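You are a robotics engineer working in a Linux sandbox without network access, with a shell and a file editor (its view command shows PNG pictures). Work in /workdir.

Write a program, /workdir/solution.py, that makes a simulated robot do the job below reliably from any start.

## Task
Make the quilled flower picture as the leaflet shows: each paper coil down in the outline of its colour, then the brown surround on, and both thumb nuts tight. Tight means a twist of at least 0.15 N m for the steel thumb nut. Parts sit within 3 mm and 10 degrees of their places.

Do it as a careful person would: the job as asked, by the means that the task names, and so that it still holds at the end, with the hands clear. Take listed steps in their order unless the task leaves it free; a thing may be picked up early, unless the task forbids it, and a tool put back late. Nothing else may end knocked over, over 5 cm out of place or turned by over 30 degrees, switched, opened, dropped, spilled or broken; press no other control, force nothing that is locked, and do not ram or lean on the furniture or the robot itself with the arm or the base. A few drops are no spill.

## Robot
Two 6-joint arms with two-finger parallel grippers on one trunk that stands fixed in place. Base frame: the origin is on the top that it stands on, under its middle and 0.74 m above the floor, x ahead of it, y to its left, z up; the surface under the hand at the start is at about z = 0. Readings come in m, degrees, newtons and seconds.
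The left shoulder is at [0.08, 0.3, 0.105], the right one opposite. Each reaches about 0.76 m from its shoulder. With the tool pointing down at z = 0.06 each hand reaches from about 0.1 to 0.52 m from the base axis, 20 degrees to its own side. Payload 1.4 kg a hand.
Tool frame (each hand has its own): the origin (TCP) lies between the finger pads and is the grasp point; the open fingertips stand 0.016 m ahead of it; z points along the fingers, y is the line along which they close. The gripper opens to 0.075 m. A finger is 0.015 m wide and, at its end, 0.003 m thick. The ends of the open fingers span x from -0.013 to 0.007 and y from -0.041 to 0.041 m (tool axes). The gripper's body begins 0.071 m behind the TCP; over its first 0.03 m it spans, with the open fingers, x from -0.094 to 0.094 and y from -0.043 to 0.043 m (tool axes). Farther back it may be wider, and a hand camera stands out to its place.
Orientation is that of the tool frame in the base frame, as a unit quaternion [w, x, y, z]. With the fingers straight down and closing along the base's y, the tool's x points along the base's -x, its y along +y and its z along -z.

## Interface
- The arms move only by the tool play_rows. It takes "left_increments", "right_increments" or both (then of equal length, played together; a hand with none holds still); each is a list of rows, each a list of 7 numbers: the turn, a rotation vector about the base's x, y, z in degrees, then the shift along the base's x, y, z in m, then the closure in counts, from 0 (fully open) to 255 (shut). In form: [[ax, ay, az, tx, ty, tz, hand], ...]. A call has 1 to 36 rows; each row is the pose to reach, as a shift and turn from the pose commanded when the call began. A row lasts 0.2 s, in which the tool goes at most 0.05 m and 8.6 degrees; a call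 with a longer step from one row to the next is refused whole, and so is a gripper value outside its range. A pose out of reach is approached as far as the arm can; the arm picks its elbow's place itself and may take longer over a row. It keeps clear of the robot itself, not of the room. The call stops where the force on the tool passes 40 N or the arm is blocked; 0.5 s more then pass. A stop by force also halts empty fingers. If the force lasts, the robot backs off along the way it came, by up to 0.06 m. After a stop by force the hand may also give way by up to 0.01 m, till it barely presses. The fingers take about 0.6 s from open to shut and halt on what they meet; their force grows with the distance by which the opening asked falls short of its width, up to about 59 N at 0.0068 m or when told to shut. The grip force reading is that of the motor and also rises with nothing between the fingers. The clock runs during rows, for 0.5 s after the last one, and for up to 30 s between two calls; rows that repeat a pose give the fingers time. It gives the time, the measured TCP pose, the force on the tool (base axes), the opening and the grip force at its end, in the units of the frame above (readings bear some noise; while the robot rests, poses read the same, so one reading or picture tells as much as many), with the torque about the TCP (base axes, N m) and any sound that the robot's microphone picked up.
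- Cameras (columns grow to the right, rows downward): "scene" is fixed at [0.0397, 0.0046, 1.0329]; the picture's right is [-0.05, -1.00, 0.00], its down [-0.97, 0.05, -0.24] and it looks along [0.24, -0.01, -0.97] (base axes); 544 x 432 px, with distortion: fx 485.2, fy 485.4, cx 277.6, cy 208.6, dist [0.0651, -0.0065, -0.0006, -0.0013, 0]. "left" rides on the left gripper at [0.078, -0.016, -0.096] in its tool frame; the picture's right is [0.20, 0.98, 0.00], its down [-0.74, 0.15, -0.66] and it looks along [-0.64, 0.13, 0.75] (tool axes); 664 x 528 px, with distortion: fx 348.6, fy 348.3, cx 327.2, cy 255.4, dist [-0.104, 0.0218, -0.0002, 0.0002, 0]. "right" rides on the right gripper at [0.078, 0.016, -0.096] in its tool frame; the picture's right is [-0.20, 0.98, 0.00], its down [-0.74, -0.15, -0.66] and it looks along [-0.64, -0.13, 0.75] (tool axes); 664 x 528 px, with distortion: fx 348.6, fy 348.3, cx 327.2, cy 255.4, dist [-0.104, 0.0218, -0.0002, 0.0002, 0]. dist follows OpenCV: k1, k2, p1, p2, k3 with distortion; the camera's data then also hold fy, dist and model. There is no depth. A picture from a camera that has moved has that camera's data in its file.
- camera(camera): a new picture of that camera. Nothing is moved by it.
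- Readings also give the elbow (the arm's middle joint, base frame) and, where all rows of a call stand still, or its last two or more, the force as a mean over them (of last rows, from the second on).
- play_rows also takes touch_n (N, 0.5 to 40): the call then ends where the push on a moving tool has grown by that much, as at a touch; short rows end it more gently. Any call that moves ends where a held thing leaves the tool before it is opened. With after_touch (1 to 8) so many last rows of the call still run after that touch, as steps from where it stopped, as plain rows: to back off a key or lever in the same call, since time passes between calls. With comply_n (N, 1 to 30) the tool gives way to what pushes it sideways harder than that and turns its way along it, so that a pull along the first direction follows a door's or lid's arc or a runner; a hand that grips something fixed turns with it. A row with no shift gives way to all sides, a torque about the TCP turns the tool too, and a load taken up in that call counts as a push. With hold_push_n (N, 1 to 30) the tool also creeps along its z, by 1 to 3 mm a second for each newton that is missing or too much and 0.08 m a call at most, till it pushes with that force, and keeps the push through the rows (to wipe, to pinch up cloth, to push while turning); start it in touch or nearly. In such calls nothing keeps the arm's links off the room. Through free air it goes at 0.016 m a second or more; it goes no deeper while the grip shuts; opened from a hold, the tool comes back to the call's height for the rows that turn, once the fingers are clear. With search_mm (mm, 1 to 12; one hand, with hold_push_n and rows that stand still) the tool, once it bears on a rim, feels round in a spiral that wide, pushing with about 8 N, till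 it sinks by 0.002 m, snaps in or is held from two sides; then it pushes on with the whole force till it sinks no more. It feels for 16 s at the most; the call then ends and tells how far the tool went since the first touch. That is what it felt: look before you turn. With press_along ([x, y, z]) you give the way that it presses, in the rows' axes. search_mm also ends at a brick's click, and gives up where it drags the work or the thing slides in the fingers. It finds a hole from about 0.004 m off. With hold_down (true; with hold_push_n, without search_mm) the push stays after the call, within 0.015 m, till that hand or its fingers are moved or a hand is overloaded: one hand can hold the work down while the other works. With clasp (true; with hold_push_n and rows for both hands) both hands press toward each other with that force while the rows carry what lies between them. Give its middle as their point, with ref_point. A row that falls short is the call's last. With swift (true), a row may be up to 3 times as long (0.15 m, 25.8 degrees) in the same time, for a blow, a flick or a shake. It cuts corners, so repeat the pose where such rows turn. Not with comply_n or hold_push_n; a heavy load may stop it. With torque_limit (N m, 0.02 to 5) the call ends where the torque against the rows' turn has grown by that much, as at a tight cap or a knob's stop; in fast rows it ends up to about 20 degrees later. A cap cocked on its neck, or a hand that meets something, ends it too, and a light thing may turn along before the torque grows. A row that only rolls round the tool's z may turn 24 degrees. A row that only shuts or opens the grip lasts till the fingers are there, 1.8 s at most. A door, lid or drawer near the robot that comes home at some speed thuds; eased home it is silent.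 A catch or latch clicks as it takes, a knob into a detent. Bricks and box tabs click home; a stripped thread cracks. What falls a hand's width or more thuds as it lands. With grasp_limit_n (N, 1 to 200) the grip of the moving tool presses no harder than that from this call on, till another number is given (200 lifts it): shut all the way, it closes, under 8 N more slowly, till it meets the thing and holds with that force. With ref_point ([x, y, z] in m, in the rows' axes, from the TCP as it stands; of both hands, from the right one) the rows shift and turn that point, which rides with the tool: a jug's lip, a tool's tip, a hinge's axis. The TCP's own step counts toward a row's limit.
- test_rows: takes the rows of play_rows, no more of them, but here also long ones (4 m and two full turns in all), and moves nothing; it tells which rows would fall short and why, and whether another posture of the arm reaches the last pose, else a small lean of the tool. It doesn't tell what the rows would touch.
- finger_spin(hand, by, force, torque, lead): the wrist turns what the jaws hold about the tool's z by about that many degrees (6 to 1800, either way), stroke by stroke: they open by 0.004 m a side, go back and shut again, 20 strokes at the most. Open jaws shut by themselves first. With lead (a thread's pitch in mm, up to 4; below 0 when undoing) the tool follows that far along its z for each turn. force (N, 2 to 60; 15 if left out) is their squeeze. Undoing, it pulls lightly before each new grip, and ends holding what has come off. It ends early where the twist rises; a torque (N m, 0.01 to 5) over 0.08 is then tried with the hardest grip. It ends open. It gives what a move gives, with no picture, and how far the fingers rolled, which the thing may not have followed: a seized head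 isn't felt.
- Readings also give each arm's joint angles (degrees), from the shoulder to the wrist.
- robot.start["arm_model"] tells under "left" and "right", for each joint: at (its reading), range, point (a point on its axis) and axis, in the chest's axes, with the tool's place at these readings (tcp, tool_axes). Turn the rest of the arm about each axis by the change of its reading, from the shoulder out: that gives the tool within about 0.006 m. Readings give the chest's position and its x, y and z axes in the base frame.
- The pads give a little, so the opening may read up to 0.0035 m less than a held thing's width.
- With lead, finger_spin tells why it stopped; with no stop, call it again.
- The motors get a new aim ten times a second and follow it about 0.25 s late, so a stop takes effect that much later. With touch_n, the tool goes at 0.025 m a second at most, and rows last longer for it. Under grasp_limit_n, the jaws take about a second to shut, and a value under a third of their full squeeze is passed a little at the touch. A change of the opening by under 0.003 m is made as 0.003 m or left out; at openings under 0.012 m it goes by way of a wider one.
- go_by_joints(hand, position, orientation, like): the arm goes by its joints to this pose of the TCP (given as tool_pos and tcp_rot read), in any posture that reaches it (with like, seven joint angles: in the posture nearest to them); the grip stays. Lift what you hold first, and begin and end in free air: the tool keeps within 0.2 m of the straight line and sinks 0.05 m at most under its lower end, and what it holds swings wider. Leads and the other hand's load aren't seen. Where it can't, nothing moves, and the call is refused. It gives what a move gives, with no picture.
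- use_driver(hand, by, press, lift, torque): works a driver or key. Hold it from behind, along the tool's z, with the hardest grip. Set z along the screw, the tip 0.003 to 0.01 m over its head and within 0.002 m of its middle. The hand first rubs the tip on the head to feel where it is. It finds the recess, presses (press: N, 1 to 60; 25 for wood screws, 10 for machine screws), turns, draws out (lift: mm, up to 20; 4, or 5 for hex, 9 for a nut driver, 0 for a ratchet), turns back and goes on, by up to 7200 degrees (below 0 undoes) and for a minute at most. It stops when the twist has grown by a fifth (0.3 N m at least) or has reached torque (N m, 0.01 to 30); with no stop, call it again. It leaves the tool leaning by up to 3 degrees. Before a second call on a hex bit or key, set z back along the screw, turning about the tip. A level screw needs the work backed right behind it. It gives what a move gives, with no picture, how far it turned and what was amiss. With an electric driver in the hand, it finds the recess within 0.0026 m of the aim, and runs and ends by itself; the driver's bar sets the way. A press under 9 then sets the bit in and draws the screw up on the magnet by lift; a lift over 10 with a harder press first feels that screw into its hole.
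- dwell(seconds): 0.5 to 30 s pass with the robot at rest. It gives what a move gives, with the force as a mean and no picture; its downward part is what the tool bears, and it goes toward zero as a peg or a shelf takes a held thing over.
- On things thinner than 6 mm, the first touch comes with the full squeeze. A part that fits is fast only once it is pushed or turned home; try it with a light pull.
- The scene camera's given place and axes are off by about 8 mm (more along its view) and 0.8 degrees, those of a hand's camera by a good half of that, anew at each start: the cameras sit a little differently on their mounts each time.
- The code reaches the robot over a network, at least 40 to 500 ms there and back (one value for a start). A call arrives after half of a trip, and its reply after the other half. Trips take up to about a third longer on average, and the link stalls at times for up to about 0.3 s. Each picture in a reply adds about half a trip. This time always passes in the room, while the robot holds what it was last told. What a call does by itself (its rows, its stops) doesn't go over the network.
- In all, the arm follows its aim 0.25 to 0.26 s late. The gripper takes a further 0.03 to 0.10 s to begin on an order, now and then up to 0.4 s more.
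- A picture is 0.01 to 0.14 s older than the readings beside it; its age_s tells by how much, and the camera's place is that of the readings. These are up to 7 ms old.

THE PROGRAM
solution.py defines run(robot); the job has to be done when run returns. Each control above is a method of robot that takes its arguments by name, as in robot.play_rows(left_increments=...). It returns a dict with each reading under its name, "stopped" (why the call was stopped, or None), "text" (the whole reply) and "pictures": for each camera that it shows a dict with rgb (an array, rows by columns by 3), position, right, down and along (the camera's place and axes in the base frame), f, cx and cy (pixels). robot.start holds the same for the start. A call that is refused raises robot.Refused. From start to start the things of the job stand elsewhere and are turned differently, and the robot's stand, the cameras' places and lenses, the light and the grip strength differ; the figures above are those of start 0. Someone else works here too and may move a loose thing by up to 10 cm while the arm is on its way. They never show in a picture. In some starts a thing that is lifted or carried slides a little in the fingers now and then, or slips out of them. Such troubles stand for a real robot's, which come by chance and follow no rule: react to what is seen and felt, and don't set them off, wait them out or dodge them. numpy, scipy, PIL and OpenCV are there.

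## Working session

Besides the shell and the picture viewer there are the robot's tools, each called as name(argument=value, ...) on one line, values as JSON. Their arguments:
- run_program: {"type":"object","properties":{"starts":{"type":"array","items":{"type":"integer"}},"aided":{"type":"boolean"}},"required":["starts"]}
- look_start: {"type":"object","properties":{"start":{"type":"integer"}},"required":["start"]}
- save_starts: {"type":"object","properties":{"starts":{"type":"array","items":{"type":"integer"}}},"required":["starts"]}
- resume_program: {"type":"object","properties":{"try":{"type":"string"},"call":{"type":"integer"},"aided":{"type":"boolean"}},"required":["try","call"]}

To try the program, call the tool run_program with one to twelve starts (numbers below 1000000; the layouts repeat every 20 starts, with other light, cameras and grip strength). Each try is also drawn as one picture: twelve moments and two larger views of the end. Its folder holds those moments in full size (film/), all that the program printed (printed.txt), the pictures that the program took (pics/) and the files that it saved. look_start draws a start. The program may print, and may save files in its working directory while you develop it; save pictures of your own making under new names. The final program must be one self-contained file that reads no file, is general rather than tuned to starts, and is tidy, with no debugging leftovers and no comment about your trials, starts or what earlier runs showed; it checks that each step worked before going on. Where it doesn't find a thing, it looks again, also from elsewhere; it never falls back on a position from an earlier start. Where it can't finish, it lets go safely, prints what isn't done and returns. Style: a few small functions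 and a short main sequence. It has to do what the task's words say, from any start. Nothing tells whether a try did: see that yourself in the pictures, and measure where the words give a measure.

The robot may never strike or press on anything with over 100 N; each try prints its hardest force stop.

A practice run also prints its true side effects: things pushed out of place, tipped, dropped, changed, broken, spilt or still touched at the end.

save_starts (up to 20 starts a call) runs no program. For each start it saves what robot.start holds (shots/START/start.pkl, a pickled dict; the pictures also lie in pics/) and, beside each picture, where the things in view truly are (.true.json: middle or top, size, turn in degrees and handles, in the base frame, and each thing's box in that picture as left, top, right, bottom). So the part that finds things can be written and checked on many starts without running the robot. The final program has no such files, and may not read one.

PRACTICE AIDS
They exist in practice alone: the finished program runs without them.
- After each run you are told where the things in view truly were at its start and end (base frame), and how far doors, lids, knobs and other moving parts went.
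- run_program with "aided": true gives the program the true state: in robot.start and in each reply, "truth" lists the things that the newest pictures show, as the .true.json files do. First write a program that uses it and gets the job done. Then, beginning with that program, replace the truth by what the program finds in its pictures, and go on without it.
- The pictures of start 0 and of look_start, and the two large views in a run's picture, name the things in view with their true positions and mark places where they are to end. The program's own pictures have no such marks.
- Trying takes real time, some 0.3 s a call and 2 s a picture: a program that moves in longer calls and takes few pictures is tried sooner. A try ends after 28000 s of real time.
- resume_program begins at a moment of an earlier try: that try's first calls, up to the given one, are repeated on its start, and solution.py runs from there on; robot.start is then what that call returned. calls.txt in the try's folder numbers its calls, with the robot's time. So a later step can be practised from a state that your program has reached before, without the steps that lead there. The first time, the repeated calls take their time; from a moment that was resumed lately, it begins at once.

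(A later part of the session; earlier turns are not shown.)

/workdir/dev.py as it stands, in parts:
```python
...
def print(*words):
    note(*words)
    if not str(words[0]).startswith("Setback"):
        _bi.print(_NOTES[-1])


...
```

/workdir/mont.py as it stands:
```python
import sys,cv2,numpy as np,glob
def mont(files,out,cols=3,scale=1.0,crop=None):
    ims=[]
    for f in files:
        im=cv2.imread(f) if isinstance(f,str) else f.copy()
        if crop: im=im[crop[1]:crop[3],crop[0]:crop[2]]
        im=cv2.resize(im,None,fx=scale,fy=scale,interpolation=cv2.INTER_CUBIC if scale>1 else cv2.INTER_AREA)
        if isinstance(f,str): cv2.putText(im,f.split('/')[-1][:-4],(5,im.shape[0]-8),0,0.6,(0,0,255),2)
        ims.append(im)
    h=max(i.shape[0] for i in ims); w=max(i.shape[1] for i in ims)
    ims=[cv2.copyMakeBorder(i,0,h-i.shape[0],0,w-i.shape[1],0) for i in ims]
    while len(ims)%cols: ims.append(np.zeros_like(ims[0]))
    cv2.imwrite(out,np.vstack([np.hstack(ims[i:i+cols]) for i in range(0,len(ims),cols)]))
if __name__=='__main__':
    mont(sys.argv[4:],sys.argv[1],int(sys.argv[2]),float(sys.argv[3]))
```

run_program(starts=[200,201,203,204,205,206,208,212,213,222,235,239], aided=true)

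```text
start 200: the program ran to its end; ended at 3812 s after 1704 calls; force stops 0; side effects: none; picture: runs/021_start200/film.png
truly, at the start (base frame, m): centre coil middle [0.316, -0.114, 0.025], turned -16.0 degrees; petal coil middle [0.227, -0.306, 0.025], turned 160.0 degrees; petal coil middle [0.335, -0.174, 0.025], turned -49.0 degrees; petal coil middle [0.198, -0.111, 0.011], turned 79.0 degrees; petal coil middle [0.398, -0.178, 0.025], turned -9.0 degrees; petal coil middle [0.335, -0.306, 0.025], turned -89.0 degrees; leaf coil middle [0.362, -0.071, 0.025], turned -71.0 degrees; bud coil middle [0.218, -0.263, 0.025], turned -88.0 degrees; leaf coil middle [0.53, -0.15, 0.025], turned 55.0 degrees; bud coil middle [0.505, -0.013, 0.025], turned 46.0 degrees; picture surround middle [0.335, 0.35, 0.03], turned -90.0 degrees; steel thumb nut middle [0.537, 0.13, 0.023], turned 1.0 degrees; steel thumb nut middle [0.507, 0.261, 0.023], turned -9.0 degrees; quilling board middle [0.38, 0.085, 0.013], turned -90.0 degrees; picture panel middle [0.335, 0.085, 0.034], turned -90.0 degrees; quilling leaflet middle [0.669, 0.108, 0.133], turned -91.0 degrees
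truly, at the end (base frame, m): centre coil middle [0.354, 0.085, 0.037], turned 97.0 degrees; petal coil middle [0.397, 0.085, 0.037], turned 0.0 degrees; petal coil middle [0.368, 0.045, 0.037], turned -71.0 degrees; petal coil middle [0.321, 0.061, 0.037], turned -144.0 degrees; petal coil middle [0.321, 0.109, 0.037], turned 144.0 degrees; petal coil middle [0.367, 0.123, 0.037], turned 72.0 degrees; leaf coil middle [0.274, 0.054, 0.037], turned -70.0 degrees; bud coil middle [0.043, 0.148, 0.009], turned 12.0 degrees; leaf coil middle [0.274, 0.115, 0.037], turned 70.0 degrees; bud coil middle [0.311, 0.018, 0.037], turned 42.0 degrees; picture surround middle [0.335, 0.35, 0.03], turned -90.0 degrees; steel thumb nut middle [0.537, 0.13, 0.023], turned 1.0 degrees; steel thumb nut middle [0.507, 0.261, 0.023], turned -9.0 degrees; orange t-shirt middle [0.394, 0.657, 0.038], its own corners (two of the hem, then the upper outer ends) [[0.35, 0.672, 0.005], [0.405, 0.675, 0.005], [0.493, 0.676, 0.005], [0.349, 0.605, 0.005]], the middle of its top edge [0.424, 0.655, 0.061], 19% lying open; grey shirt tray middle [0.4, 0.665, 0.043], turned -90.0 degrees
[366] Setback: the right arm stopped: out of reach
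[390] Setback: the part isn't properly between the fingers
[413] Setback: the left arm stopped: stopped in row 4 (left hand): the held thing left the tool; the commanded
[425] Setback: the teal part is not where it was
[474] Setback: no teal part is in sight
[523] Setback: no teal part is in sight
[590] Setback: no teal part is in sight
[639] Setback: no teal part is in sight
[1704] Not done: a teal coil, the surround, the nuts.
[1704] cpu 261 robot time 3811.4

start 201: the program ran to its end; ended at 1608 s after 779 calls; force stops 0; side effects: none; picture: runs/021_start201/film.png
truly, at the start (base frame, m): centre coil middle [0.189, -0.074, 0.009], turned 66.0 degrees; petal coil middle [0.193, -0.155, 0.011], turned 33.0 degrees; petal coil middle [0.41, -0.258, 0.025], turned -59.0 degrees; petal coil middle [0.28, -0.024, 0.025], turned 173.0 degrees; petal coil middle [0.51, -0.203, 0.025], turned -115.0 degrees; petal coil middle [0.451, -0.283, 0.011], turned -26.0 degrees; leaf coil middle [0.436, -0.05, 0.025], turned 0.0 degrees; bud coil middle [0.204, -0.229, 0.009], turned 89.0 degrees; leaf coil middle [0.356, -0.103, 0.025], turned 81.0 degrees; bud coil middle [0.539, -0.042, 0.025], turned 13.0 degrees; picture surround middle [0.335, 0.4, 0.03], turned -90.0 degrees; steel thumb nut middle [0.481, 0.284, 0.023], turned -69.0 degrees; steel thumb nut middle [0.534, 0.188, 0.023], turned -180.0 degrees; quilling board middle [0.38, 0.135, 0.013], turned -90.0 degrees; picture panel middle [0.335, 0.135, 0.034], turned -90.0 degrees; quilling leaflet middle [0.664, 0.051, 0.133], turned -91.0 degrees
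truly, at the end (base frame, m): centre coil middle [0.356, 0.135, 0.037], turned 28.0 degrees; petal coil middle [0.397, 0.136, 0.037], turned 1.0 degrees; petal coil middle [0.368, 0.096, 0.037], turned -72.0 degrees; petal coil middle [0.323, 0.111, 0.037], turned -144.0 degrees; petal coil middle [0.322, 0.159, 0.037], turned 144.0 degrees; petal coil middle [0.368, 0.174, 0.037], turned 72.0 degrees; leaf coil middle [0.274, 0.165, 0.037], turned 71.0 degrees; bud coil middle [0.311, 0.201, 0.037], turned -5.0 degrees; leaf coil middle [0.275, 0.103, 0.037], turned 110.0 degrees; bud coil middle [0.312, 0.069, 0.037], turned 53.0 degrees; picture surround middle [0.336, 0.134, 0.034], turned -90.0 degrees; steel thumb nut middle [0.337, 0.032, 0.047], turned -118.0 degrees; steel thumb nut middle [0.335, 0.238, 0.047], turned 160.0 degrees; orange t-shirt middle [0.394, 0.707, 0.038], its own corners (two of the hem, then the upper outer ends) [[0.35, 0.722, 0.005], [0.405, 0.725, 0.005], [0.493, 0.726, 0.005], [0.349, 0.655, 0.005]], the middle of its top edge [0.424, 0.705, 0.061], 19% lying open; grey shirt tray middle [0.4, 0.715, 0.043], turned -90.0 degrees; picture panel middle [0.336, 0.135, 0.034], turned -90.0 degrees
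[148] Setback: the blue part is not where it was
[216] Setback: the purple part is not where it was
[640] Setback: the steel part is not where it was
[779] The picture is finished.
[779] cpu 85 robot time 1608.2

start 203: the program ran to its end; ended at 1103 s after 588 calls; force stops 0; side effects: none; picture: runs/021_start203/film.png
truly, at the start (base frame, m): centre coil middle [0.201, -0.134, 0.009], turned 80.0 degrees; petal coil middle [0.252, -0.31, 0.025], turned 46.0 degrees; petal coil middle [0.462, -0.364, 0.025], turned 89.0 degrees; petal coil middle [0.198, -0.021, 0.009], turned -92.0 degrees; petal coil middle [0.334, -0.224, 0.025], turned 90.0 degrees; petal coil middle [0.542, -0.282, 0.025], turned 19.0 degrees; leaf coil middle [0.53, 0.035, 0.025], turned -77.0 degrees; bud coil middle [0.2, -0.216, 0.009], turned 7.0 degrees; leaf coil middle [0.49, -0.21, 0.025], turned -126.0 degrees; bud coil middle [0.532, -0.152, 0.025], turned 100.0 degrees; picture surround middle [0.335, 0.3, 0.03], turned -90.0 degrees; steel thumb nut middle [0.483, -0.101, 0.023], turned -154.0 degrees; steel thumb nut middle [0.531, 0.121, 0.023], turned -106.0 degrees; quilling board middle [0.38, 0.035, 0.013], turned -90.0 degrees; picture panel middle [0.335, 0.035, 0.034], turned -90.0 degrees; orange t-shirt middle [0.394, 0.607, 0.038], its own corners (two of the hem, then the upper outer ends) [[0.35, 0.622, 0.005], [0.405, 0.625, 0.005], [0.493, 0.626, 0.005], [0.349, 0.555, 0.005]], the middle of its top edge [0.424, 0.605, 0.061], 19% lying open
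truly, at the end (base frame, m): centre coil middle [0.355, 0.034, 0.037], turned 32.0 degrees; petal coil middle [0.396, 0.033, 0.037], turned -2.0 degrees; petal coil middle [0.367, -0.006, 0.037], turned -74.0 degrees; petal coil middle [0.321, 0.011, 0.037], turned -146.0 degrees; petal coil middle [0.322, 0.06, 0.037], turned 142.0 degrees; petal coil middle [0.369, 0.073, 0.037], turned 70.0 degrees; leaf coil middle [0.273, 0.007, 0.037], turned -72.0 degrees; bud coil middle [0.309, -0.03, 0.037], turned 46.0 degrees; leaf coil middle [0.276, 0.068, 0.037], turned -112.0 degrees; bud coil middle [0.313, 0.102, 0.037], turned 115.0 degrees; picture surround middle [0.335, 0.035, 0.034], turned -92.0 degrees; steel thumb nut middle [0.332, -0.068, 0.047], turned -98.0 degrees; steel thumb nut middle [0.339, 0.138, 0.047], turned 108.0 degrees; orange t-shirt middle [0.394, 0.607, 0.038], its own corners (two of the hem, then the upper outer ends) [[0.35, 0.622, 0.005], [0.405, 0.625, 0.005], [0.493, 0.626, 0.005], [0.349, 0.555, 0.005]], the middle of its top edge [0.424, 0.605, 0.061], 19% lying open; grey shirt tray middle [0.4, 0.615, 0.043], turned -90.0 degrees
[588] The picture is finished.
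[588] cpu 57 robot time 1102.5

start 204: the program ran to its end; ended at 849 s after 440 calls; force stops 0; side effects: none; picture: runs/021_start204/film.png
truly, at the start (base frame, m): centre coil middle [0.178, -0.007, 0.009], turned 70.0 degrees; petal coil middle [0.225, -0.348, 0.025], turned -6.0 degrees; petal coil middle [0.496, -0.216, 0.025], turned -153.0 degrees; petal coil middle [0.192, -0.136, 0.009], turned -71.0 degrees; petal coil middle [0.345, -0.218, 0.025], turned -147.0 degrees; petal coil middle [0.358, -0.349, 0.025], turned 78.0 degrees; leaf coil middle [0.414, -0.167, 0.025], turned 47.0 degrees; bud coil middle [0.183, -0.25, 0.009], turned -106.0 degrees; leaf coil middle [0.501, -0.347, 0.025], turned -50.0 degrees; bud coil middle [0.513, -0.011, 0.025], turned 120.0 degrees; picture surround middle [0.335, 0.3, 0.03], turned -90.0 degrees; steel thumb nut middle [0.515, -0.09, 0.023], turned 2.0 degrees; steel thumb nut middle [0.473, 0.141, 0.023], turned 71.0 degrees; quilling board middle [0.38, 0.035, 0.013], turned -90.0 degrees; picture panel middle [0.335, 0.035, 0.034], turned -90.0 degrees; orange t-shirt middle [0.394, 0.607, 0.038], its own corners (two of the hem, then the upper outer ends) [[0.35, 0.622, 0.005], [0.405, 0.625, 0.005], [0.493, 0.626, 0.005], [0.349, 0.555, 0.005]], the middle of its top edge [0.424, 0.605, 0.061], 19% lying open
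truly, at the end (base frame, m): centre coil middle [0.32, 0.025, 0.043], turned 136.0 degrees; petal coil middle [0.361, 0.017, 0.042], turned -10.0 degrees; petal coil middle [0.326, -0.016, 0.044], turned -82.0 degrees; petal coil middle [0.283, 0.006, 0.045], turned -154.0 degrees; petal coil middle [0.291, 0.054, 0.043], turned 134.0 degrees; petal coil middle [0.339, 0.061, 0.041], turned 61.0 degrees; leaf coil middle [0.234, 0.006, 0.05], turned 99.0 degrees; bud coil middle [0.183, -0.25, 0.009], turned -106.0 degrees; leaf coil middle [0.245, 0.068, 0.044], turned 59.0 degrees; bud coil middle [0.265, -0.033, 0.047], turned 110.0 degrees; picture surround middle [0.335, 0.3, 0.03], turned -90.0 degrees; steel thumb nut middle [0.515, -0.09, 0.023], turned 2.0 degrees; steel thumb nut middle [0.473, 0.141, 0.023], turned 71.0 degrees; grey shirt tray middle [0.4, 0.615, 0.043], turned -90.0 degrees
[333] Setback: the part isn't properly between the fingers
[334] Setback: the right arm stopped: out of reach
[341] Setback: the board has moved
[440] Not done: everything, as the hands can't find their bearings.
[440] cpu 74 robot time 848.9

start 205: the program ran to its end; ended at 1460 s after 687 calls; force stops 0; side effects: none; picture: runs/021_start205/film.png
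truly, at the start (base frame, m): centre coil middle [0.199, -0.158, 0.009], turned -169.0 degrees; petal coil middle [0.185, -0.324, 0.009], turned -140.0 degrees; petal coil middle [0.41, -0.379, 0.011], turned 162.0 degrees; petal coil middle [0.264, -0.146, 0.025], turned -153.0 degrees; petal coil middle [0.357, -0.355, 0.025], turned 117.0 degrees; petal coil middle [0.34, -0.21, 0.025], turned 170.0 degrees; leaf coil middle [0.44, -0.179, 0.025], turned -77.0 degrees; bud coil middle [0.188, -0.234, 0.009], turned -75.0 degrees; leaf coil middle [0.48, -0.319, 0.025], turned -144.0 degrees; bud coil middle [0.505, -0.058, 0.025], turned 147.0 degrees; picture surround middle [0.335, 0.3, 0.03], turned -90.0 degrees; steel thumb nut middle [0.528, -0.102, 0.023], turned 30.0 degrees; steel thumb nut middle [0.472, 0.114, 0.023], turned -165.0 degrees; quilling board middle [0.38, 0.035, 0.013], turned -90.0 degrees; picture panel middle [0.335, 0.035, 0.034], turned -90.0 degrees; orange t-shirt middle [0.394, 0.607, 0.038], its own corners (two of the hem, then the upper outer ends) [[0.35, 0.622, 0.005], [0.405, 0.625, 0.005], [0.493, 0.626, 0.005], [0.349, 0.555, 0.005]], the middle of its top edge [0.424, 0.605, 0.061], 19% lying open
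truly, at the end (base frame, m): centre coil middle [0.355, 0.035, 0.037], turned 175.0 degrees; petal coil middle [0.396, 0.035, 0.037], turned -1.0 degrees; petal coil middle [0.367, -0.005, 0.037], turned -73.0 degrees; petal coil middle [0.321, 0.011, 0.037], turned -145.0 degrees; petal coil middle [0.322, 0.06, 0.037], turned 143.0 degrees; petal coil middle [0.369, 0.074, 0.037], turned 71.0 degrees; leaf coil middle [0.273, 0.005, 0.037], turned -71.0 degrees; bud coil middle [0.311, 0.102, 0.037], turned -119.0 degrees; leaf coil middle [0.274, 0.067, 0.037], turned 68.0 degrees; bud coil middle [0.31, -0.03, 0.037], turned 145.0 degrees; picture surround middle [0.335, 0.035, 0.034], turned -91.0 degrees; steel thumb nut middle [0.333, -0.068, 0.047], turned 42.0 degrees; steel thumb nut middle [0.336, 0.138, 0.047], turned 86.0 degrees; orange t-shirt middle [0.394, 0.607, 0.038], its own corners (two of the hem, then the upper outer ends) [[0.35, 0.622, 0.005], [0.405, 0.625, 0.005], [0.493, 0.626, 0.005], [0.349, 0.555, 0.005]], the middle of its top edge [0.424, 0.605, 0.061], 19% lying open; grey shirt tray middle [0.4, 0.615, 0.043], turned -90.0 degrees
[262] Setback: the right arm stopped: stopped in row 17 (right hand): the held thing left the tool; the comman
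[276] Setback: the green part is not where it was
[687] The picture is finished.
[687] cpu 65 robot time 1460.0

start 206: the program ran to its end; ended at 1224 s after 617 calls; force stops 0; side effects: none; picture: runs/021_start206/film.png
truly, at the start (base frame, m): centre coil middle [0.339, -0.115, 0.025], turned -127.0 degrees; petal coil middle [0.273, -0.34, 0.025], turned 176.0 degrees; petal coil middle [0.333, -0.401, 0.009], turned -18.0 degrees; petal coil middle [0.189, 0.02, 0.009], turned 100.0 degrees; petal coil middle [0.342, -0.182, 0.025], turned 31.0 degrees; petal coil middle [0.468, -0.345, 0.025], turned 151.0 degrees; leaf coil middle [0.467, -0.132, 0.025], turned 108.0 degrees; bud coil middle [0.191, -0.215, 0.009], turned 124.0 degrees; leaf coil middle [0.47, -0.263, 0.025], turned 172.0 degrees; bud coil middle [0.531, 0.106, 0.025], turned 178.0 degrees; picture surround middle [0.335, 0.3, 0.03], turned -90.0 degrees; steel thumb nut middle [0.519, -0.096, 0.023], turned 12.0 degrees; steel thumb nut middle [0.517, 0.017, 0.023], turned -108.0 degrees; quilling board middle [0.38, 0.035, 0.013], turned -90.0 degrees; picture panel middle [0.335, 0.035, 0.034], turned -90.0 degrees; orange t-shirt middle [0.394, 0.607, 0.038], its own corners (two of the hem, then the upper outer ends) [[0.35, 0.622, 0.005], [0.405, 0.625, 0.005], [0.493, 0.626, 0.005], [0.349, 0.555, 0.005]], the middle of its top edge [0.424, 0.605, 0.061], 19% lying open
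truly, at the end (base frame, m): centre coil middle [0.356, 0.036, 0.037], turned -46.0 degrees; petal coil middle [0.397, 0.036, 0.037], turned 0.0 degrees; petal coil middle [0.369, -0.004, 0.037], turned -71.0 degrees; petal coil middle [0.322, 0.012, 0.037], turned -145.0 degrees; petal coil middle [0.322, 0.06, 0.037], turned 144.0 degrees; petal coil middle [0.369, 0.075, 0.037], turned 72.0 degrees; leaf coil middle [0.275, 0.004, 0.037], turned 110.0 degrees; bud coil middle [0.311, 0.101, 0.037], turned -158.0 degrees; leaf coil middle [0.274, 0.066, 0.037], turned -110.0 degrees; bud coil middle [0.312, -0.03, 0.037], turned 167.0 degrees; picture surround middle [0.336, 0.035, 0.034], turned -90.0 degrees; steel thumb nut middle [0.519, -0.096, 0.023], turned 12.0 degrees; steel thumb nut middle [0.517, 0.017, 0.023], turned -108.0 degrees; orange t-shirt middle [0.394, 0.607, 0.038], its own corners (two of the hem, then the upper outer ends) [[0.35, 0.622, 0.005], [0.405, 0.625, 0.005], [0.493, 0.626, 0.005], [0.349, 0.555, 0.005]], the middle of its top edge [0.424, 0.605, 0.061], 19% lying open; grey shirt tray middle [0.4, 0.615, 0.043], turned -90.0 degrees
[246] Setback: keeps catching
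[437] Setback: the board has moved
[610] Setback: the board has moved
[617] Setback: the board has moved
[617] Not done: everything.
[617] cpu 68 robot time 1222.8

start 208: the program ran to its end; ended at 1575 s after 764 calls; force stops 0; side effects: none; picture: runs/021_start208/film.png
truly, at the start (base frame, m): centre coil middle [0.241, -0.107, 0.025], turned -161.0 degrees; petal coil middle [0.178, -0.161, 0.009], turned -160.0 degrees; petal coil middle [0.393, -0.349, 0.009], turned -10.0 degrees; petal coil middle [0.347, -0.117, 0.025], turned -119.0 degrees; petal coil middle [0.447, -0.18, 0.025], turned 163.0 degrees; petal coil middle [0.368, -0.26, 0.025], turned -128.0 degrees; leaf coil middle [0.519, -0.119, 0.025], turned -79.0 degrees; bud coil middle [0.203, -0.312, 0.009], turned 90.0 degrees; leaf coil middle [0.501, -0.238, 0.025], turned -68.0 degrees; bud coil middle [0.423, -0.09, 0.025], turned 116.0 degrees; picture surround middle [0.335, 0.35, 0.03], turned -90.0 degrees; steel thumb nut middle [0.483, 0.059, 0.023], turned -70.0 degrees; steel thumb nut middle [0.482, -0.036, 0.023], turned 147.0 degrees; quilling board middle [0.38, 0.085, 0.013], turned -90.0 degrees; picture panel middle [0.335, 0.085, 0.034], turned -90.0 degrees; quilling leaflet middle [0.671, 0.09, 0.133], turned -89.0 degrees
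truly, at the end (base frame, m): centre coil middle [0.356, 0.085, 0.037], turned 152.0 degrees; petal coil middle [0.397, 0.086, 0.037], turned 1.0 degrees; petal coil middle [0.369, 0.046, 0.037], turned -71.0 degrees; petal coil middle [0.323, 0.061, 0.037], turned -143.0 degrees; petal coil middle [0.322, 0.11, 0.037], turned 145.0 degrees; petal coil middle [0.368, 0.125, 0.037], turned 72.0 degrees; leaf coil middle [0.274, 0.054, 0.037], turned -70.0 degrees; bud coil middle [0.311, 0.151, 0.037], turned 20.0 degrees; leaf coil middle [0.274, 0.116, 0.037], turned 70.0 degrees; bud coil middle [0.312, 0.019, 0.037], turned 142.0 degrees; picture surround middle [0.336, 0.086, 0.034], turned -90.0 degrees; steel thumb nut middle [0.335, 0.188, 0.047], turned 27.0 degrees; steel thumb nut middle [0.337, -0.018, 0.047], turned 133.0 degrees; grey shirt tray middle [0.4, 0.665, 0.043], turned -90.0 degrees
[49] Setback: the orange part is not where it was
[509] Setback: the steel part is not where it was
[764] The picture is finished.
[764] cpu 74 robot time 1574.5

start 212: the program ran to its end; ended at 1236 s after 674 calls; force stops 0; side effects: none; picture: runs/021_start212/film.png
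truly, at the start (base frame, m): centre coil middle [0.173, -0.129, 0.009], turned -106.0 degrees; petal coil middle [0.172, -0.281, 0.009], turned 55.0 degrees; petal coil middle [0.412, -0.332, 0.025], turned 141.0 degrees; petal coil middle [0.175, -0.073, 0.009], turned 99.0 degrees; petal coil middle [0.381, -0.229, 0.025], turned -165.0 degrees; petal coil middle [0.359, -0.335, 0.025], turned 87.0 degrees; leaf coil middle [0.38, -0.174, 0.025], turned -167.0 degrees; bud coil middle [0.228, -0.327, 0.025], turned -81.0 degrees; leaf coil middle [0.5, -0.288, 0.025], turned 95.0 degrees; bud coil middle [0.483, -0.015, 0.025], turned -41.0 degrees; picture surround middle [0.335, 0.3, 0.03], turned -90.0 degrees; steel thumb nut middle [0.494, -0.143, 0.023], turned -151.0 degrees; steel thumb nut middle [0.513, 0.153, 0.023], turned 60.0 degrees; quilling board middle [0.38, 0.035, 0.013], turned -90.0 degrees; picture panel middle [0.335, 0.035, 0.034], turned -90.0 degrees; orange t-shirt middle [0.394, 0.607, 0.038], its own corners (two of the hem, then the upper outer ends) [[0.35, 0.622, 0.005], [0.405, 0.625, 0.005], [0.493, 0.626, 0.005], [0.349, 0.555, 0.005]], the middle of its top edge [0.424, 0.605, 0.061], 19% lying open
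truly, at the end (base frame, m): centre coil middle [0.355, 0.034, 0.037], turned -2.0 degrees; petal coil middle [0.397, 0.033, 0.037], turned -2.0 degrees; petal coil middle [0.366, -0.006, 0.037], turned -74.0 degrees; petal coil middle [0.321, 0.012, 0.037], turned -147.0 degrees; petal coil middle [0.323, 0.06, 0.037], turned 141.0 degrees; petal coil middle [0.37, 0.072, 0.037], turned 69.0 degrees; leaf coil middle [0.273, 0.008, 0.037], turned -71.0 degrees; bud coil middle [0.314, 0.102, 0.037], turned -90.0 degrees; leaf coil middle [0.276, 0.069, 0.037], turned -113.0 degrees; bud coil middle [0.308, -0.029, 0.037], turned 23.0 degrees; picture surround middle [0.335, 0.035, 0.034], turned -93.0 degrees; steel thumb nut middle [0.331, -0.068, 0.047], turned -61.0 degrees; steel thumb nut middle [0.34, 0.138, 0.047], turned 113.0 degrees; grey shirt tray middle [0.4, 0.615, 0.043], turned -90.0 degrees
[73] Setback: the right arm stopped: out of reach
[674] The picture is finished.
[674] cpu 78 robot time 1235.8

start 213: the program ran to its end; ended at 1399 s after 685 calls; force stops 0; side effects: none; picture: runs/021_start213/film.png
truly, at the start (base frame, m): centre coil middle [0.181, 0.129, 0.009], turned -129.0 degrees; petal coil middle [0.168, -0.168, 0.009], turned 156.0 degrees; petal coil middle [0.47, -0.282, 0.011], turned 170.0 degrees; petal coil middle [0.201, -0.041, 0.009], turned 114.0 degrees; petal coil middle [0.4, -0.161, 0.025], turned -42.0 degrees; petal coil middle [0.395, -0.261, 0.025], turned 51.0 degrees; leaf coil middle [0.478, -0.002, 0.025], turned -109.0 degrees; bud coil middle [0.172, -0.221, 0.009], turned 154.0 degrees; leaf coil middle [0.495, -0.191, 0.025], turned 128.0 degrees; bud coil middle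 [0.422, -0.082, 0.025], turned -124.0 degrees; picture surround middle [0.335, 0.4, 0.03], turned -90.0 degrees; steel thumb nut middle [0.473, 0.198, 0.023], turned -100.0 degrees; steel thumb nut middle [0.492, 0.067, 0.023], turned 101.0 degrees; quilling board middle [0.38, 0.135, 0.013], turned -90.0 degrees; picture panel middle [0.335, 0.135, 0.034], turned -90.0 degrees; quilling leaflet middle [0.669, 0.115, 0.133], turned -92.0 degrees
truly, at the end (base frame, m): centre coil middle [0.355, 0.135, 0.037], turned -104.0 degrees; petal coil middle [0.397, 0.136, 0.037], turned 1.0 degrees; petal coil middle [0.369, 0.096, 0.037], turned -71.0 degrees; petal coil middle [0.323, 0.111, 0.037], turned -143.0 degrees; petal coil middle [0.322, 0.16, 0.037], turned 145.0 degrees; petal coil middle [0.368, 0.175, 0.037], turned 73.0 degrees; leaf coil middle [0.275, 0.103, 0.037], turned 110.0 degrees; bud coil middle [0.31, 0.201, 0.037], turned -93.0 degrees; leaf coil middle [0.274, 0.165, 0.037], turned -109.0 degrees; bud coil middle [0.312, 0.069, 0.037], turned -134.0 degrees; picture surround middle [0.336, 0.135, 0.034], turned -89.0 degrees; steel thumb nut middle [0.334, 0.238, 0.047], turned -117.0 degrees; steel thumb nut middle [0.337, 0.032, 0.047], turned 81.0 degrees; orange t-shirt middle [0.394, 0.707, 0.038], its own corners (two of the hem, then the upper outer ends) [[0.35, 0.722, 0.005], [0.405, 0.725, 0.005], [0.493, 0.726, 0.005], [0.349, 0.655, 0.005]], the middle of its top edge [0.424, 0.705, 0.061], 19% lying open; picture panel middle [0.336, 0.135, 0.034], turned -89.0 degrees; grey shirt tray middle [0.4, 0.715, 0.043], turned -90.0 degrees
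[421] Setback: the left arm stopped: out of reach
[542] Setback: the steel part is not where it was
[685] The picture is finished.
[685] cpu 65 robot time 1398.4

start 222: the program ran to its end; ended at 1367 s after 703 calls; force stops 0; side effects: none; picture: runs/021_start222/film.png
truly, at the start (base frame, m): centre coil middle [0.179, -0.087, 0.025], turned 81.0 degrees; petal coil middle [0.129, -0.168, 0.009], turned -91.0 degrees; petal coil middle [0.291, -0.196, 0.025], turned -147.0 degrees; petal coil middle [0.25, -0.071, 0.025], turned 175.0 degrees; petal coil middle [0.487, -0.208, 0.025], turned 53.0 degrees; petal coil middle [0.442, -0.298, 0.025], turned -170.0 degrees; leaf coil middle [0.408, -0.134, 0.025], turned -131.0 degrees; bud coil middle [0.211, -0.331, 0.009], turned 0.0 degrees; leaf coil middle [0.306, -0.308, 0.025], turned 45.0 degrees; bud coil middle [0.443, -0.012, 0.025], turned -120.0 degrees; picture surround middle [0.285, 0.35, 0.03], turned -90.0 degrees; steel thumb nut middle [0.351, -0.084, 0.023], turned 41.0 degrees; steel thumb nut middle [0.479, 0.19, 0.023], turned 132.0 degrees; quilling board middle [0.33, 0.085, 0.013], turned -90.0 degrees; picture panel middle [0.285, 0.085, 0.034], turned -90.0 degrees; quilling leaflet middle [0.613, 0.1, 0.133], turned -90.0 degrees
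truly, at the end (base frame, m): centre coil middle [0.305, 0.085, 0.037], turned 180.0 degrees; petal coil middle [0.346, 0.085, 0.037], turned 0.0 degrees; petal coil middle [0.317, 0.046, 0.037], turned -72.0 degrees; petal coil middle [0.271, 0.062, 0.037], turned -144.0 degrees; petal coil middle [0.271, 0.11, 0.037], turned 144.0 degrees; petal coil middle [0.318, 0.125, 0.037], turned 72.0 degrees; leaf coil middle [0.223, 0.055, 0.037], turned -70.0 degrees; bud coil middle [0.261, 0.152, 0.037], turned 1.0 degrees; leaf coil middle [0.224, 0.117, 0.037], turned 70.0 degrees; bud coil middle [0.261, 0.019, 0.037], turned -92.0 degrees; picture surround middle [0.285, 0.085, 0.034], turned -90.0 degrees; steel thumb nut middle [0.284, -0.018, 0.047], turned 14.0 degrees; steel thumb nut middle [0.285, 0.188, 0.047], turned 159.0 degrees; grey shirt tray middle [0.35, 0.665, 0.043], turned -90.0 degrees; picture panel middle [0.285, 0.085, 0.034], turned -90.0 degrees
[266] Setback: the teal part is not where it was
[334] Setback: the right arm stopped: stopped in row 19 (right hand): the held thing left the tool; the comman
[660] Setback: the left arm stopped: stopped in row 2 (left hand): the held thing left the tool; the commanded
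[703] The picture is finished.
[703] cpu 67 robot time 1367.2

start 235: the program ran to its end; ended at 1590 s after 779 calls; force stops 0; side effects: none; picture: runs/021_start235/film.png
truly, at the start (base frame, m): centre coil middle [0.354, -0.034, 0.025], turned 177.0 degrees; petal coil middle [0.183, -0.153, 0.009], turned -119.0 degrees; petal coil middle [0.509, -0.159, 0.025], turned -157.0 degrees; petal coil middle [0.202, -0.047, 0.009], turned 114.0 degrees; petal coil middle [0.409, -0.176, 0.025], turned 49.0 degrees; petal coil middle [0.438, -0.249, 0.025], turned -162.0 degrees; leaf coil middle [0.483, 0.135, 0.025], turned 148.0 degrees; bud coil middle [0.224, -0.282, 0.009], turned -1.0 degrees; leaf coil middle [0.498, -0.215, 0.025], turned 71.0 degrees; bud coil middle [0.499, -0.048, 0.025], turned 108.0 degrees; picture surround middle [0.335, 0.4, 0.03], turned -90.0 degrees; steel thumb nut middle [0.48, 0.288, 0.023], turned 71.0 degrees; steel thumb nut middle [0.511, 0.047, 0.023], turned 78.0 degrees; quilling board middle [0.38, 0.135, 0.013], turned -90.0 degrees; picture panel middle [0.335, 0.135, 0.034], turned -90.0 degrees; quilling leaflet middle [0.666, 0.108, 0.133], turned -92.0 degrees
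truly, at the end (base frame, m): centre coil middle [0.356, 0.135, 0.037], turned 83.0 degrees; petal coil middle [0.397, 0.135, 0.037], turned 0.0 degrees; petal coil middle [0.369, 0.095, 0.037], turned -71.0 degrees; petal coil middle [0.322, 0.111, 0.037], turned -144.0 degrees; petal coil middle [0.322, 0.159, 0.037], turned 144.0 degrees; petal coil middle [0.369, 0.175, 0.037], turned 72.0 degrees; leaf coil middle [0.274, 0.104, 0.037], turned 109.0 degrees; bud coil middle [0.311, 0.201, 0.037], turned -146.0 degrees; leaf coil middle [0.275, 0.166, 0.037], turned 70.0 degrees; bud coil middle [0.312, 0.069, 0.037], turned 125.0 degrees; picture surround middle [0.336, 0.134, 0.034], turned -90.0 degrees; steel thumb nut middle [0.335, 0.238, 0.047], turned -42.0 degrees; steel thumb nut middle [0.336, 0.032, 0.047], turned 49.0 degrees; orange t-shirt middle [0.394, 0.707, 0.038], its own corners (two of the hem, then the upper outer ends) [[0.35, 0.722, 0.005], [0.405, 0.725, 0.005], [0.493, 0.726, 0.005], [0.349, 0.655, 0.005]], the middle of its top edge [0.424, 0.705, 0.061], 19% lying open; grey shirt tray middle [0.4, 0.715, 0.043], turned -90.0 degrees; picture panel middle [0.336, 0.135, 0.034], turned -90.0 degrees
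[256] Setback: the left arm stopped: stopped in row 8 (left hand): the held thing left the tool; the commanded
[477] Setback: the surround has slid in the fingers
[779] The picture is finished.
[779] cpu 85 robot time 1590.2

start 239: the program ran to its end; ended at 1439 s after 793 calls; force stops 0; side effects: none; picture: runs/021_start239/film.png
truly, at the start (base frame, m): centre coil middle [0.182, -0.175, 0.009], turned 140.0 degrees; petal coil middle [0.197, -0.394, 0.011], turned -115.0 degrees; petal coil middle [0.379, -0.392, 0.025], turned -50.0 degrees; petal coil middle [0.346, -0.218, 0.025], turned 156.0 degrees; petal coil middle [0.453, -0.322, 0.025], turned -123.0 degrees; petal coil middle [0.581, -0.313, 0.009], turned -78.0 degrees; leaf coil middle [0.517, 0.065, 0.025], turned 126.0 degrees; bud coil middle [0.2, -0.291, 0.009], turned -30.0 degrees; leaf coil middle [0.457, -0.404, 0.025], turned -13.0 degrees; bud coil middle [0.54, -0.138, 0.025], turned 91.0 degrees; picture surround middle [0.335, 0.25, 0.03], turned -90.0 degrees; steel thumb nut middle [0.484, -0.128, 0.023], turned -127.0 degrees; steel thumb nut middle [0.529, -0.237, 0.023], turned -21.0 degrees; orange t-shirt middle [0.394, 0.557, 0.038], its own corners (two of the hem, then the upper outer ends) [[0.35, 0.572, 0.005], [0.405, 0.575, 0.005], [0.493, 0.576, 0.005], [0.349, 0.505, 0.005]], the middle of its top edge [0.424, 0.555, 0.061], 19% lying open; grey shirt tray middle [0.4, 0.565, 0.043], turned -90.0 degrees; picture panel middle [0.335, -0.015, 0.034], turned -90.0 degrees
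truly, at the end (base frame, m): centre coil middle [0.355, -0.015, 0.037], turned -147.0 degrees; petal coil middle [0.396, -0.017, 0.037], turned -1.0 degrees; petal coil middle [0.367, -0.055, 0.037], turned -73.0 degrees; petal coil middle [0.321, -0.039, 0.037], turned -145.0 degrees; petal coil middle [0.322, 0.009, 0.037], turned 142.0 degrees; petal coil middle [0.369, 0.023, 0.037], turned 70.0 degrees; leaf coil middle [0.273, -0.044, 0.037], turned 108.0 degrees; bud coil middle [0.312, 0.052, 0.037], turned 116.0 degrees; leaf coil middle [0.274, 0.017, 0.037], turned 68.0 degrees; bud coil middle [0.309, -0.081, 0.037], turned 117.0 degrees; picture surround middle [0.335, -0.016, 0.034], turned -91.0 degrees; steel thumb nut middle [0.337, 0.088, 0.047], turned -120.0 degrees; steel thumb nut middle [0.332, -0.118, 0.047], turned -176.0 degrees; orange t-shirt middle [0.394, 0.557, 0.038], its own corners (two of the hem, then the upper outer ends) [[0.35, 0.572, 0.005], [0.405, 0.575, 0.005], [0.493, 0.576, 0.005], [0.349, 0.505, 0.005]], the middle of its top edge [0.424, 0.555, 0.061], 19% lying open; grey shirt tray middle [0.4, 0.565, 0.043], turned -90.0 degrees
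[402] Setback: the surround has slid in the fingers
[421] Setback: the left arm stopped: out of reach
[433] Setback: the part isn't properly between the fingers
[455] Setback: the left arm stopped: out of reach
[475] Setback: the left arm stopped: out of reach
[793] The picture is finished.
[793] cpu 92 robot time 1438.8
```

```bash
cd /workdir; cat t46.py; awk -F'[][]' '$2>=345 && $2<=430' runs/021_start200/notes.txt | cut -c1-200
```

```text
import pickle,sys,numpy as np
np.set_printoptions(suppress=True,linewidth=200,precision=1)
def show(folder,a,b):
    L=pickle.load(open(folder+'/log.pkl','rb'))
    for i in range(a,b+1):
        n,k,r=L[i]
        if n=='play_rows':
            side='left' if 'left_increments' in k else 'right'
            rows=np.array(k[side+'_increments'])
            print(i,side,len(rows),'last',rows[-1,3:6]*1000,round(rows[-1,6]),'pos',np.array(r[side+'_tool_pos'])*1000,'F',r[side+'_ft_force'],'w',r[side+'_grip_width'],'t',r['time'],r['stopped'])
        elif n=='camera':
            print(i,'cam',k['camera'])
if __name__=='__main__':
    for a in sys.argv[2:]: show(sys.argv[1],*map(int,a.split('-'))); print()
[350]   close 0.94 [-0.  -0.1  0.1 -0.2 -0.1  3. ]
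[350] teal right final [-118.1 -349.    24.5] 0 tilt 20
[354]   gripped [ 0.8 -0.5 -1. ] [ 0.1 -0.1  0. ]
[357]   in hand 0.95 [ 2.6 -0.1 -3.7] pitched 0.95 [ 0.   0.  -2.5  0.5] 17.0
[359]   in hand 0.95 [-0.  -0.  -0.5] pitched 0.95 [ 0.1  0.1 -1.6  1. ] 17.0
[359]    off 46.0 [-0.4  0.8  1.8] [-0.4  0.8  1.8] [-0.8, -2.9, -0.8]
[361]   in hand 0.95 [-0.  -0.1 -1.3] pitched 0.95 [ 0.   0.2 -2.7  0.4] 17.0
[361]    off 46.0 [ 1.2  0.4 -0.4] [ 1.2  0.4 -0.5] [1.0, 1.7, 0.2]
[363]   in hand 0.95 [ 0.  -0.   0.1] pitched 0.95 [-0.   0.2 -2.7  0.3] 17.0
[363]    off 46.0 [ 0.8 -0.5 -0.6] [ 0.8 -0.5 -0.5] [2.0, 4.5, 0.9]
[365]   in hand 0.58 [ -1.   -0.7 -16.3] pitched 0.99 [ -1.1   0.7  -3.6 -18.4] 17.0
[365]    off 36.5 [ 0.1 -0.3  6.4] [0.4 0.5 1. ] [2.5, 4.8, 4.3]
[365]   caught 0.06
[366] Setback: the right arm stopped: out of reach
[374] inspect teal False None None
[376] inspect teal False [-1.1 -2.2  3.2] 46.72
[378] inspect teal False None None
[383]   close -0.11 [-0.1 -0.4  0.   0.   0.   0.2]
[387]   close 1.0 [ 0.2  2.6 -2.4  0.4 -1.7  1.8]
[387] teal left relay [-24.3  66.4  36.1] 51 tilt 0
[390] Setback: the part isn't properly between the fingers
[394] inspect teal False None None
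[396] inspect teal False [-4.  -1.9  0.5] 35.5
[398] inspect teal False None None
[403]   close 0.17 [ 4.1 -4.7  0.5 -0.3  0.1 -2.4]
[407]   close 0.39 [ 0.8 -0.7 -1.  -0.   0.   5.4]
[407] teal left relay [-25.1  64.1  40.3] 50 tilt 30
[412]   gripped [1.2 1.5 0.2] [ 0.9  1.1 -0.2]
[413] Setback: the left arm stopped: stopped in row 4 (left hand): the held thing left the tool; the commanded pose is now the measured one
[418] inspect teal False None None
[420] inspect teal False None None
[422] inspect teal False None None
[425] Setback: the teal part is not where it was
[427] inspect teal False None None
[429] inspect teal False None None
```

```bash
cd /workdir && awk -F'[][]' '$2>=310 && $2<=345' runs/021_start204/notes.txt | cut -c1-200; echo; awk -F'[][]' '$2>=425' runs/021_start206/notes.txt | grep -v "off\|bar" | cut -c1-200 | head -40
```

```text
[312]   close 0.23 [ 0.6  1.3 -0.2 -0.  -0.   2.3]
[312] teal right relay [-22.  -64.7  34.8] 39 tilt 0
[317]   gripped [-1.5  0.5  1.1] [-1.   0.3  0.3]
[326]   close 0.1 [0. 0. 0. 0. 0. 0.]
[330]   close 0.11 [-1.   0.3 -0.3  0.1 -0.1 -0.6]
[330] teal right relay [-73.4 -77.5  37.4] 90 tilt 40
[333] Setback: the part isn't properly between the fingers
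[334] Setback: the right arm stopped: out of reach
[336] inspect teal False None None
[338] inspect teal False None None
[340] inspect teal False None None
[341]   flower [-30.5  -8.5]
[341] Setback: the board has moved

[426]   in hand 0.95 [-0.2 -0.2  0.1] pitched 0.96 [ 0.2 -0.   0.3  1.5] 18.2
[428]   in hand 0.99 [-0.  -0.   0.1] pitched 0.99 [ 0.2 -0.   0.2  1.6] 18.2
[430]   in hand 0.99 [-0.  0.  0.] pitched 1.0 [ 0.2 -0.1  0.8  1.6] 18.2
[434] inspect green True [-0.6 -1.3  0.8] 3.0
[437]   flower [7.7 9.8]
[437] Setback: the board has moved
[442]   flower [0.5 0.8]
[443]   flower [7.6 9.2]
[461] inspect yellow True [ 1.1  0.6 -2. ] 0.03
[463] inspect orange True [ 0.1  0.2 -0. ] 0.95
[465] inspect red True [ 1.   0.9 -0.7] 1.13
[467] inspect blue True [-0.  -0.3  0.8] 0.52
[469] inspect purple True [ 0.4  0.3 -0.3] 1.24
[471] inspect pink True [ 0.3  0.5 -0.1] 0.38
[473] inspect green True [ 2.2  0.8 -2.9] 2.79
[475] inspect green True [-0.6 -1.3  0.8] 2.93
[478]   flower [7.5 9.1]
[483]   close 0.64 [  0.4  -0.1  -0.5   0.2   0.8 -10.2]
[483] teal left final [196.7  71.   24.5] 0 tilt 20
[487]   gripped [ 0.5  0.5 -1.4] [ 0.5  0.5 -0.4]
[489]   in hand 0.35 [-0.1  0.4  1.8] pitched 0.36 [ 0.2 -0.  -0.2  0.9] 16.9
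[491]   in hand 0.36 [-0.1  0.4  1.5] pitched 0.36 [-0.   0.  -0.3 -0.1] 16.9
[493]   in hand 0.36 [-0.1  0.3  0.9] pitched 0.36 [ 0.   0.  -0.3  0. ] 16.9
[495]   in hand 0.37 [-0.1  0.4  1.4] pitched 0.37 [-0.1  0.  -0.1 -0.5] 16.9
[499] inspect teal True [0.2 0.9 1.4] 0.49
[502]   flower [7.6 9.2]
[512]   close 0.99 [-0.2  0.1  0.1 -0.3  0.   7.9]
[512] teal right final [-145.2 -250.6    8.5] 0 tilt 0
[516]   gripped [ 0.4 -0.3 -0.8] [ 0.   0.5 -0.4]
[519]   in hand 0.95 [ -0.3  -0.3 -22.6] pitched 0.95 [ 0.1  0.1 -0.7  0.4] 17.1
[521]   in hand 0.97 [ 0.   0.  -2.6] pitched 0.97 [-0.   0.1 -0.7  0. ] 17.1
[523]   in hand 0.96 [-0.  -0.   2.3] pitched 0.96 [ 0.   0.  -0.3  0.1] 17.1
[525]   in hand 0.96 [-0.   0.  -1.7] pitched 0.97 [ 0.   0.1 -0.8  0.2] 17.1
[527]   in hand 0.96 [ 0.  -0.1  1.9] pitched 0.96 [ 0.1  0.1 -0.6  0.4] 17.1
[535] inspect teal True [ 0.6 -0.6 -0.5] 0.18
[537] inspect yellow True [-1.7  1.   3.5] 0.72
[539] inspect orange True [ 0.9 -0.5 -1. ] 1.44
[541] inspect red True [-0.2  0.7  0.9] 1.1
[543] inspect blue True [ 0.8 -0.5 -0.5] 2.47
[545] inspect purple True [ 0.4  0.2 -0.3] 1.46
```

```bash
cd /workdir && cat show.py; ls runs/021_start206/pics | grep scene | tr '\n' ' '; grep flower runs/021_start206/notes.txt | tr '\n' ' '; cat replay.py
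```

```text
import sys
from replay import *
from mont import mont
def pics(folder,ids,cols=3,scale=.8,crop=None,out='v/a.png'):
    r=Replay(folder); ims=[]
    for i in ids:
        j=max(k for k in r.files if k<=i); im=cv2.imread(r.files[j])
        if crop: im=im[crop[1]:crop[3],crop[0]:crop[2]].copy()
        cv2.putText(im,str(j),(5,im.shape[0]-6),0,.5,(0,0,255),1); ims.append(im)
    mont(ims,out,cols,scale)
if __name__=='__main__':
    a=sys.argv
    pics(a[1],[int(x) for x in a[2].split(',')],int(a[3]) if len(a)>3 else 3,float(a[4]) if len(a)>4 else .8,[int(x) for x in a[5].split(',')] if len(a)>5 else None)
000_scene.json 000_scene.png 002_scene.json 002_scene.png 006_scene.json 006_scene.png 007_scene.json 007_scene.png 033_scene.json 033_scene.png 071_scene.json 071_scene.png 142_scene.json 142_scene.png 199_scene.json 199_scene.png 355_scene.json 355_scene.png 381_scene.json 381_scene.png 412_scene.json 412_scene.png 438_scene.json 438_scene.png 462_scene.json 462_scene.png 484_scene.json 484_scene.png 486_scene.json 486_scene.png 489_scene.json 489_scene.png 490_scene.json 490_scene.png 526_scene.json 526_scene.png 550_scene.json 550_scene.png 605_scene.json 605_scene.png 660_scene.json 660_scene.png 662_scene.json 662_scene.png 666_scene.json 666_scene.png 667_scene.json 667_scene.png [5]   flower [0.3 1.3] [6]   flower [0.2 3.1] [25]   flower [-0.2  2.1] [55]   flower [0.3 2.1] [115]   flower [1.3 2.5] [166]   flower [2.  3.4] [312]   flower [ 1.4 -0.3] [337]   flower [5.2 5.8] [437]   flower [7.7 9.8] [442]   flower [0.5 0.8] [443]   flower [7.6 9.2] [478]   flower [7.5 9.1] [502]   flower [7.6 9.2] [556]   flower [7.8 8.8] [610]   flower [ 8.4 10.9] [616]   flower [0.2 1.3] [617]   flower [18.6 10. ] import pickle, numpy as np, cv2, glob, sys, importlib.util
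class Done(BaseException): pass
class Replay:
    replay=True
    class Refused(Exception): pass
    def __init__(self, folder, stop=10**9):
        self.folder=folder; self.entries=pickle.load(open(folder+'/log.pkl','rb')); self.i=0; self.stop=stop
        files=sorted((f for f in glob.glob(folder+'/pics/*.png') if '/000_' not in f),key=lambda f:int(f.split('/')[-1].split('_')[0]))
        self.files=dict(zip([i for i,e in enumerate(self.entries) if e[0]=='camera'],files))
        self.start=self.reply(0)
    def reply(self,i):
        r=self.entries[i][2]
        if isinstance(r,str): raise self.Refused(r)
        r=dict(r)
        if r.get('pictures'):
            r['pictures']={k:dict(p,rgb=cv2.imread(self.files[i] if i else f'{self.folder}/pics/000_{k}.png')[...,::-1]) for k,p in r['pictures'].items()}
        return r
    def __getattr__(self,name):
        def call(**kw):
            self.i+=1
            if self.i>=len(self.entries) or self.i>self.stop: raise Done()
            n,k,_=self.entries[self.i]
            if n!=name or k.get('camera')!=kw.get('camera'): print('DIVERGED at',self.i,n,name); raise Done()
            return self.reply(self.i)
        return call
def load(path):
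    spec=importlib.util.spec_from_file_location('prog',path); m=importlib.util.module_from_spec(spec); spec.loader.exec_module(m); return m
def upto(folder,stop,path=None,quiet=True):
    """replays and returns (module, frames at the moment of call stop+1)"""
    m=load(path or folder+'/solution.py'); r=Replay(folder,stop)
    import io,contextlib
    try:
        with contextlib.redirect_stdout(io.StringIO() if quiet else sys.stdout): m.run(r)
    except Done as e:
        tb=e.__traceback__; frames={}
        while tb: frames[tb.tb_frame.f_code.co_name]=tb.tb_frame.f_locals; tb=tb.tb_next
        return m,frames
    return m,None
```

```bash
cd /workdir && grep -h flower runs/021_*/notes.txt runs/019_*/notes.txt | python -c "
import sys,re,numpy as np
v=np.array([[float(x) for x in re.findall(r'-?\d+\.\d*',l)] for l in sys.stdin])
n=np.linalg.norm(v,axis=1); print(len(n),np.percentile(n,[50,90,95,99]), np.sort(n)[-25:].round(1))"; awk -F'[][]' '$2>=262 && $2<=312' runs/021_start204/notes.txt | cut -c1-200
```

```text
197 [ 1.58113883  4.06347241  6.8063376  14.05544079] [ 4.   4.1  4.1  4.1  4.1  4.1  4.1  4.1  4.1  4.2  4.4  5.2  5.5  5.5
  6.6  7.8  8.5 11.8 11.8 11.9 11.9 12.5 13.8 21.1 31.7]
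[262] inspect teal False [-6.7 -1.4  1.9] 1.91
[264] inspect teal False [-3.7 -4.2  1. ] 6.72
[266] inspect teal False [-4.2 -2.2  0.1] 0.73
[268] inspect teal False [-6.9 -1.6  2.1] 1.39
[270] inspect teal False [-4.4 -5.1  1.4] 0.38
[271]   flower [2.2 0.7]
[275]   close 0.96 [ 1.2 -0.   0.9  0.4 -0.1  0.1]
[275] teal right final [-27.8 -68.6  37.6] 0 tilt 0
[279]   gripped [-0.1  0.5 -0.8] [ 0.3 -0.2 -0.2]
[281]   in hand 0.79 [ -0.6  -1.2 -29.6] pitched 0.93 [-0.   0.  -0.3 -0.2] 17.3
[283]   in hand 0.91 [  0.1   0.  -11.3] pitched 0.93 [-0.1  0.  -0.1 -0.2] 17.3
[283]    off 46.0 [ 1.3 -0.2 -0.3] [ 1.3 -0.2 -0.4] [0.0, -0.3, 0.6]
[285]   in hand 0.76 [ -0.    0.  -24.5] pitched 0.93 [ 0.1  0.  -0.   0.6] 17.3
[285]    off 46.0 [-0.1  0.1 -0.3] [-0.1  0.1 -0.3] [2.1, 1.4, 0.6]
[287]   in hand 0.94 [-0.1 -0.   9.1] pitched 0.94 [-0.1 -0.  -0.1 -0.5] 17.3
[287]    off 36.5 [0.1 0.3 1. ] [0.1 0.3 1. ] [3.5, 4.3, 4.5]
[291] inspect teal False None None
[293] inspect teal False [ 0.8 -0.1  4.6] 34.75
[295] inspect teal False None None
[297] inspect teal False None None
[299] inspect teal False [0.9 0.1 4.2] 34.78
[301] inspect teal False None None
[302]   flower [1.9 1. ]
[307]   close 0.37 [-0.3 -0.4  1.3 -0.7 -1.   2.6]
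[312]   close 0.23 [ 0.6  1.3 -0.2 -0.  -0.   2.3]
[312] teal right relay [-22.  -64.7  34.8] 39 tilt 0
```

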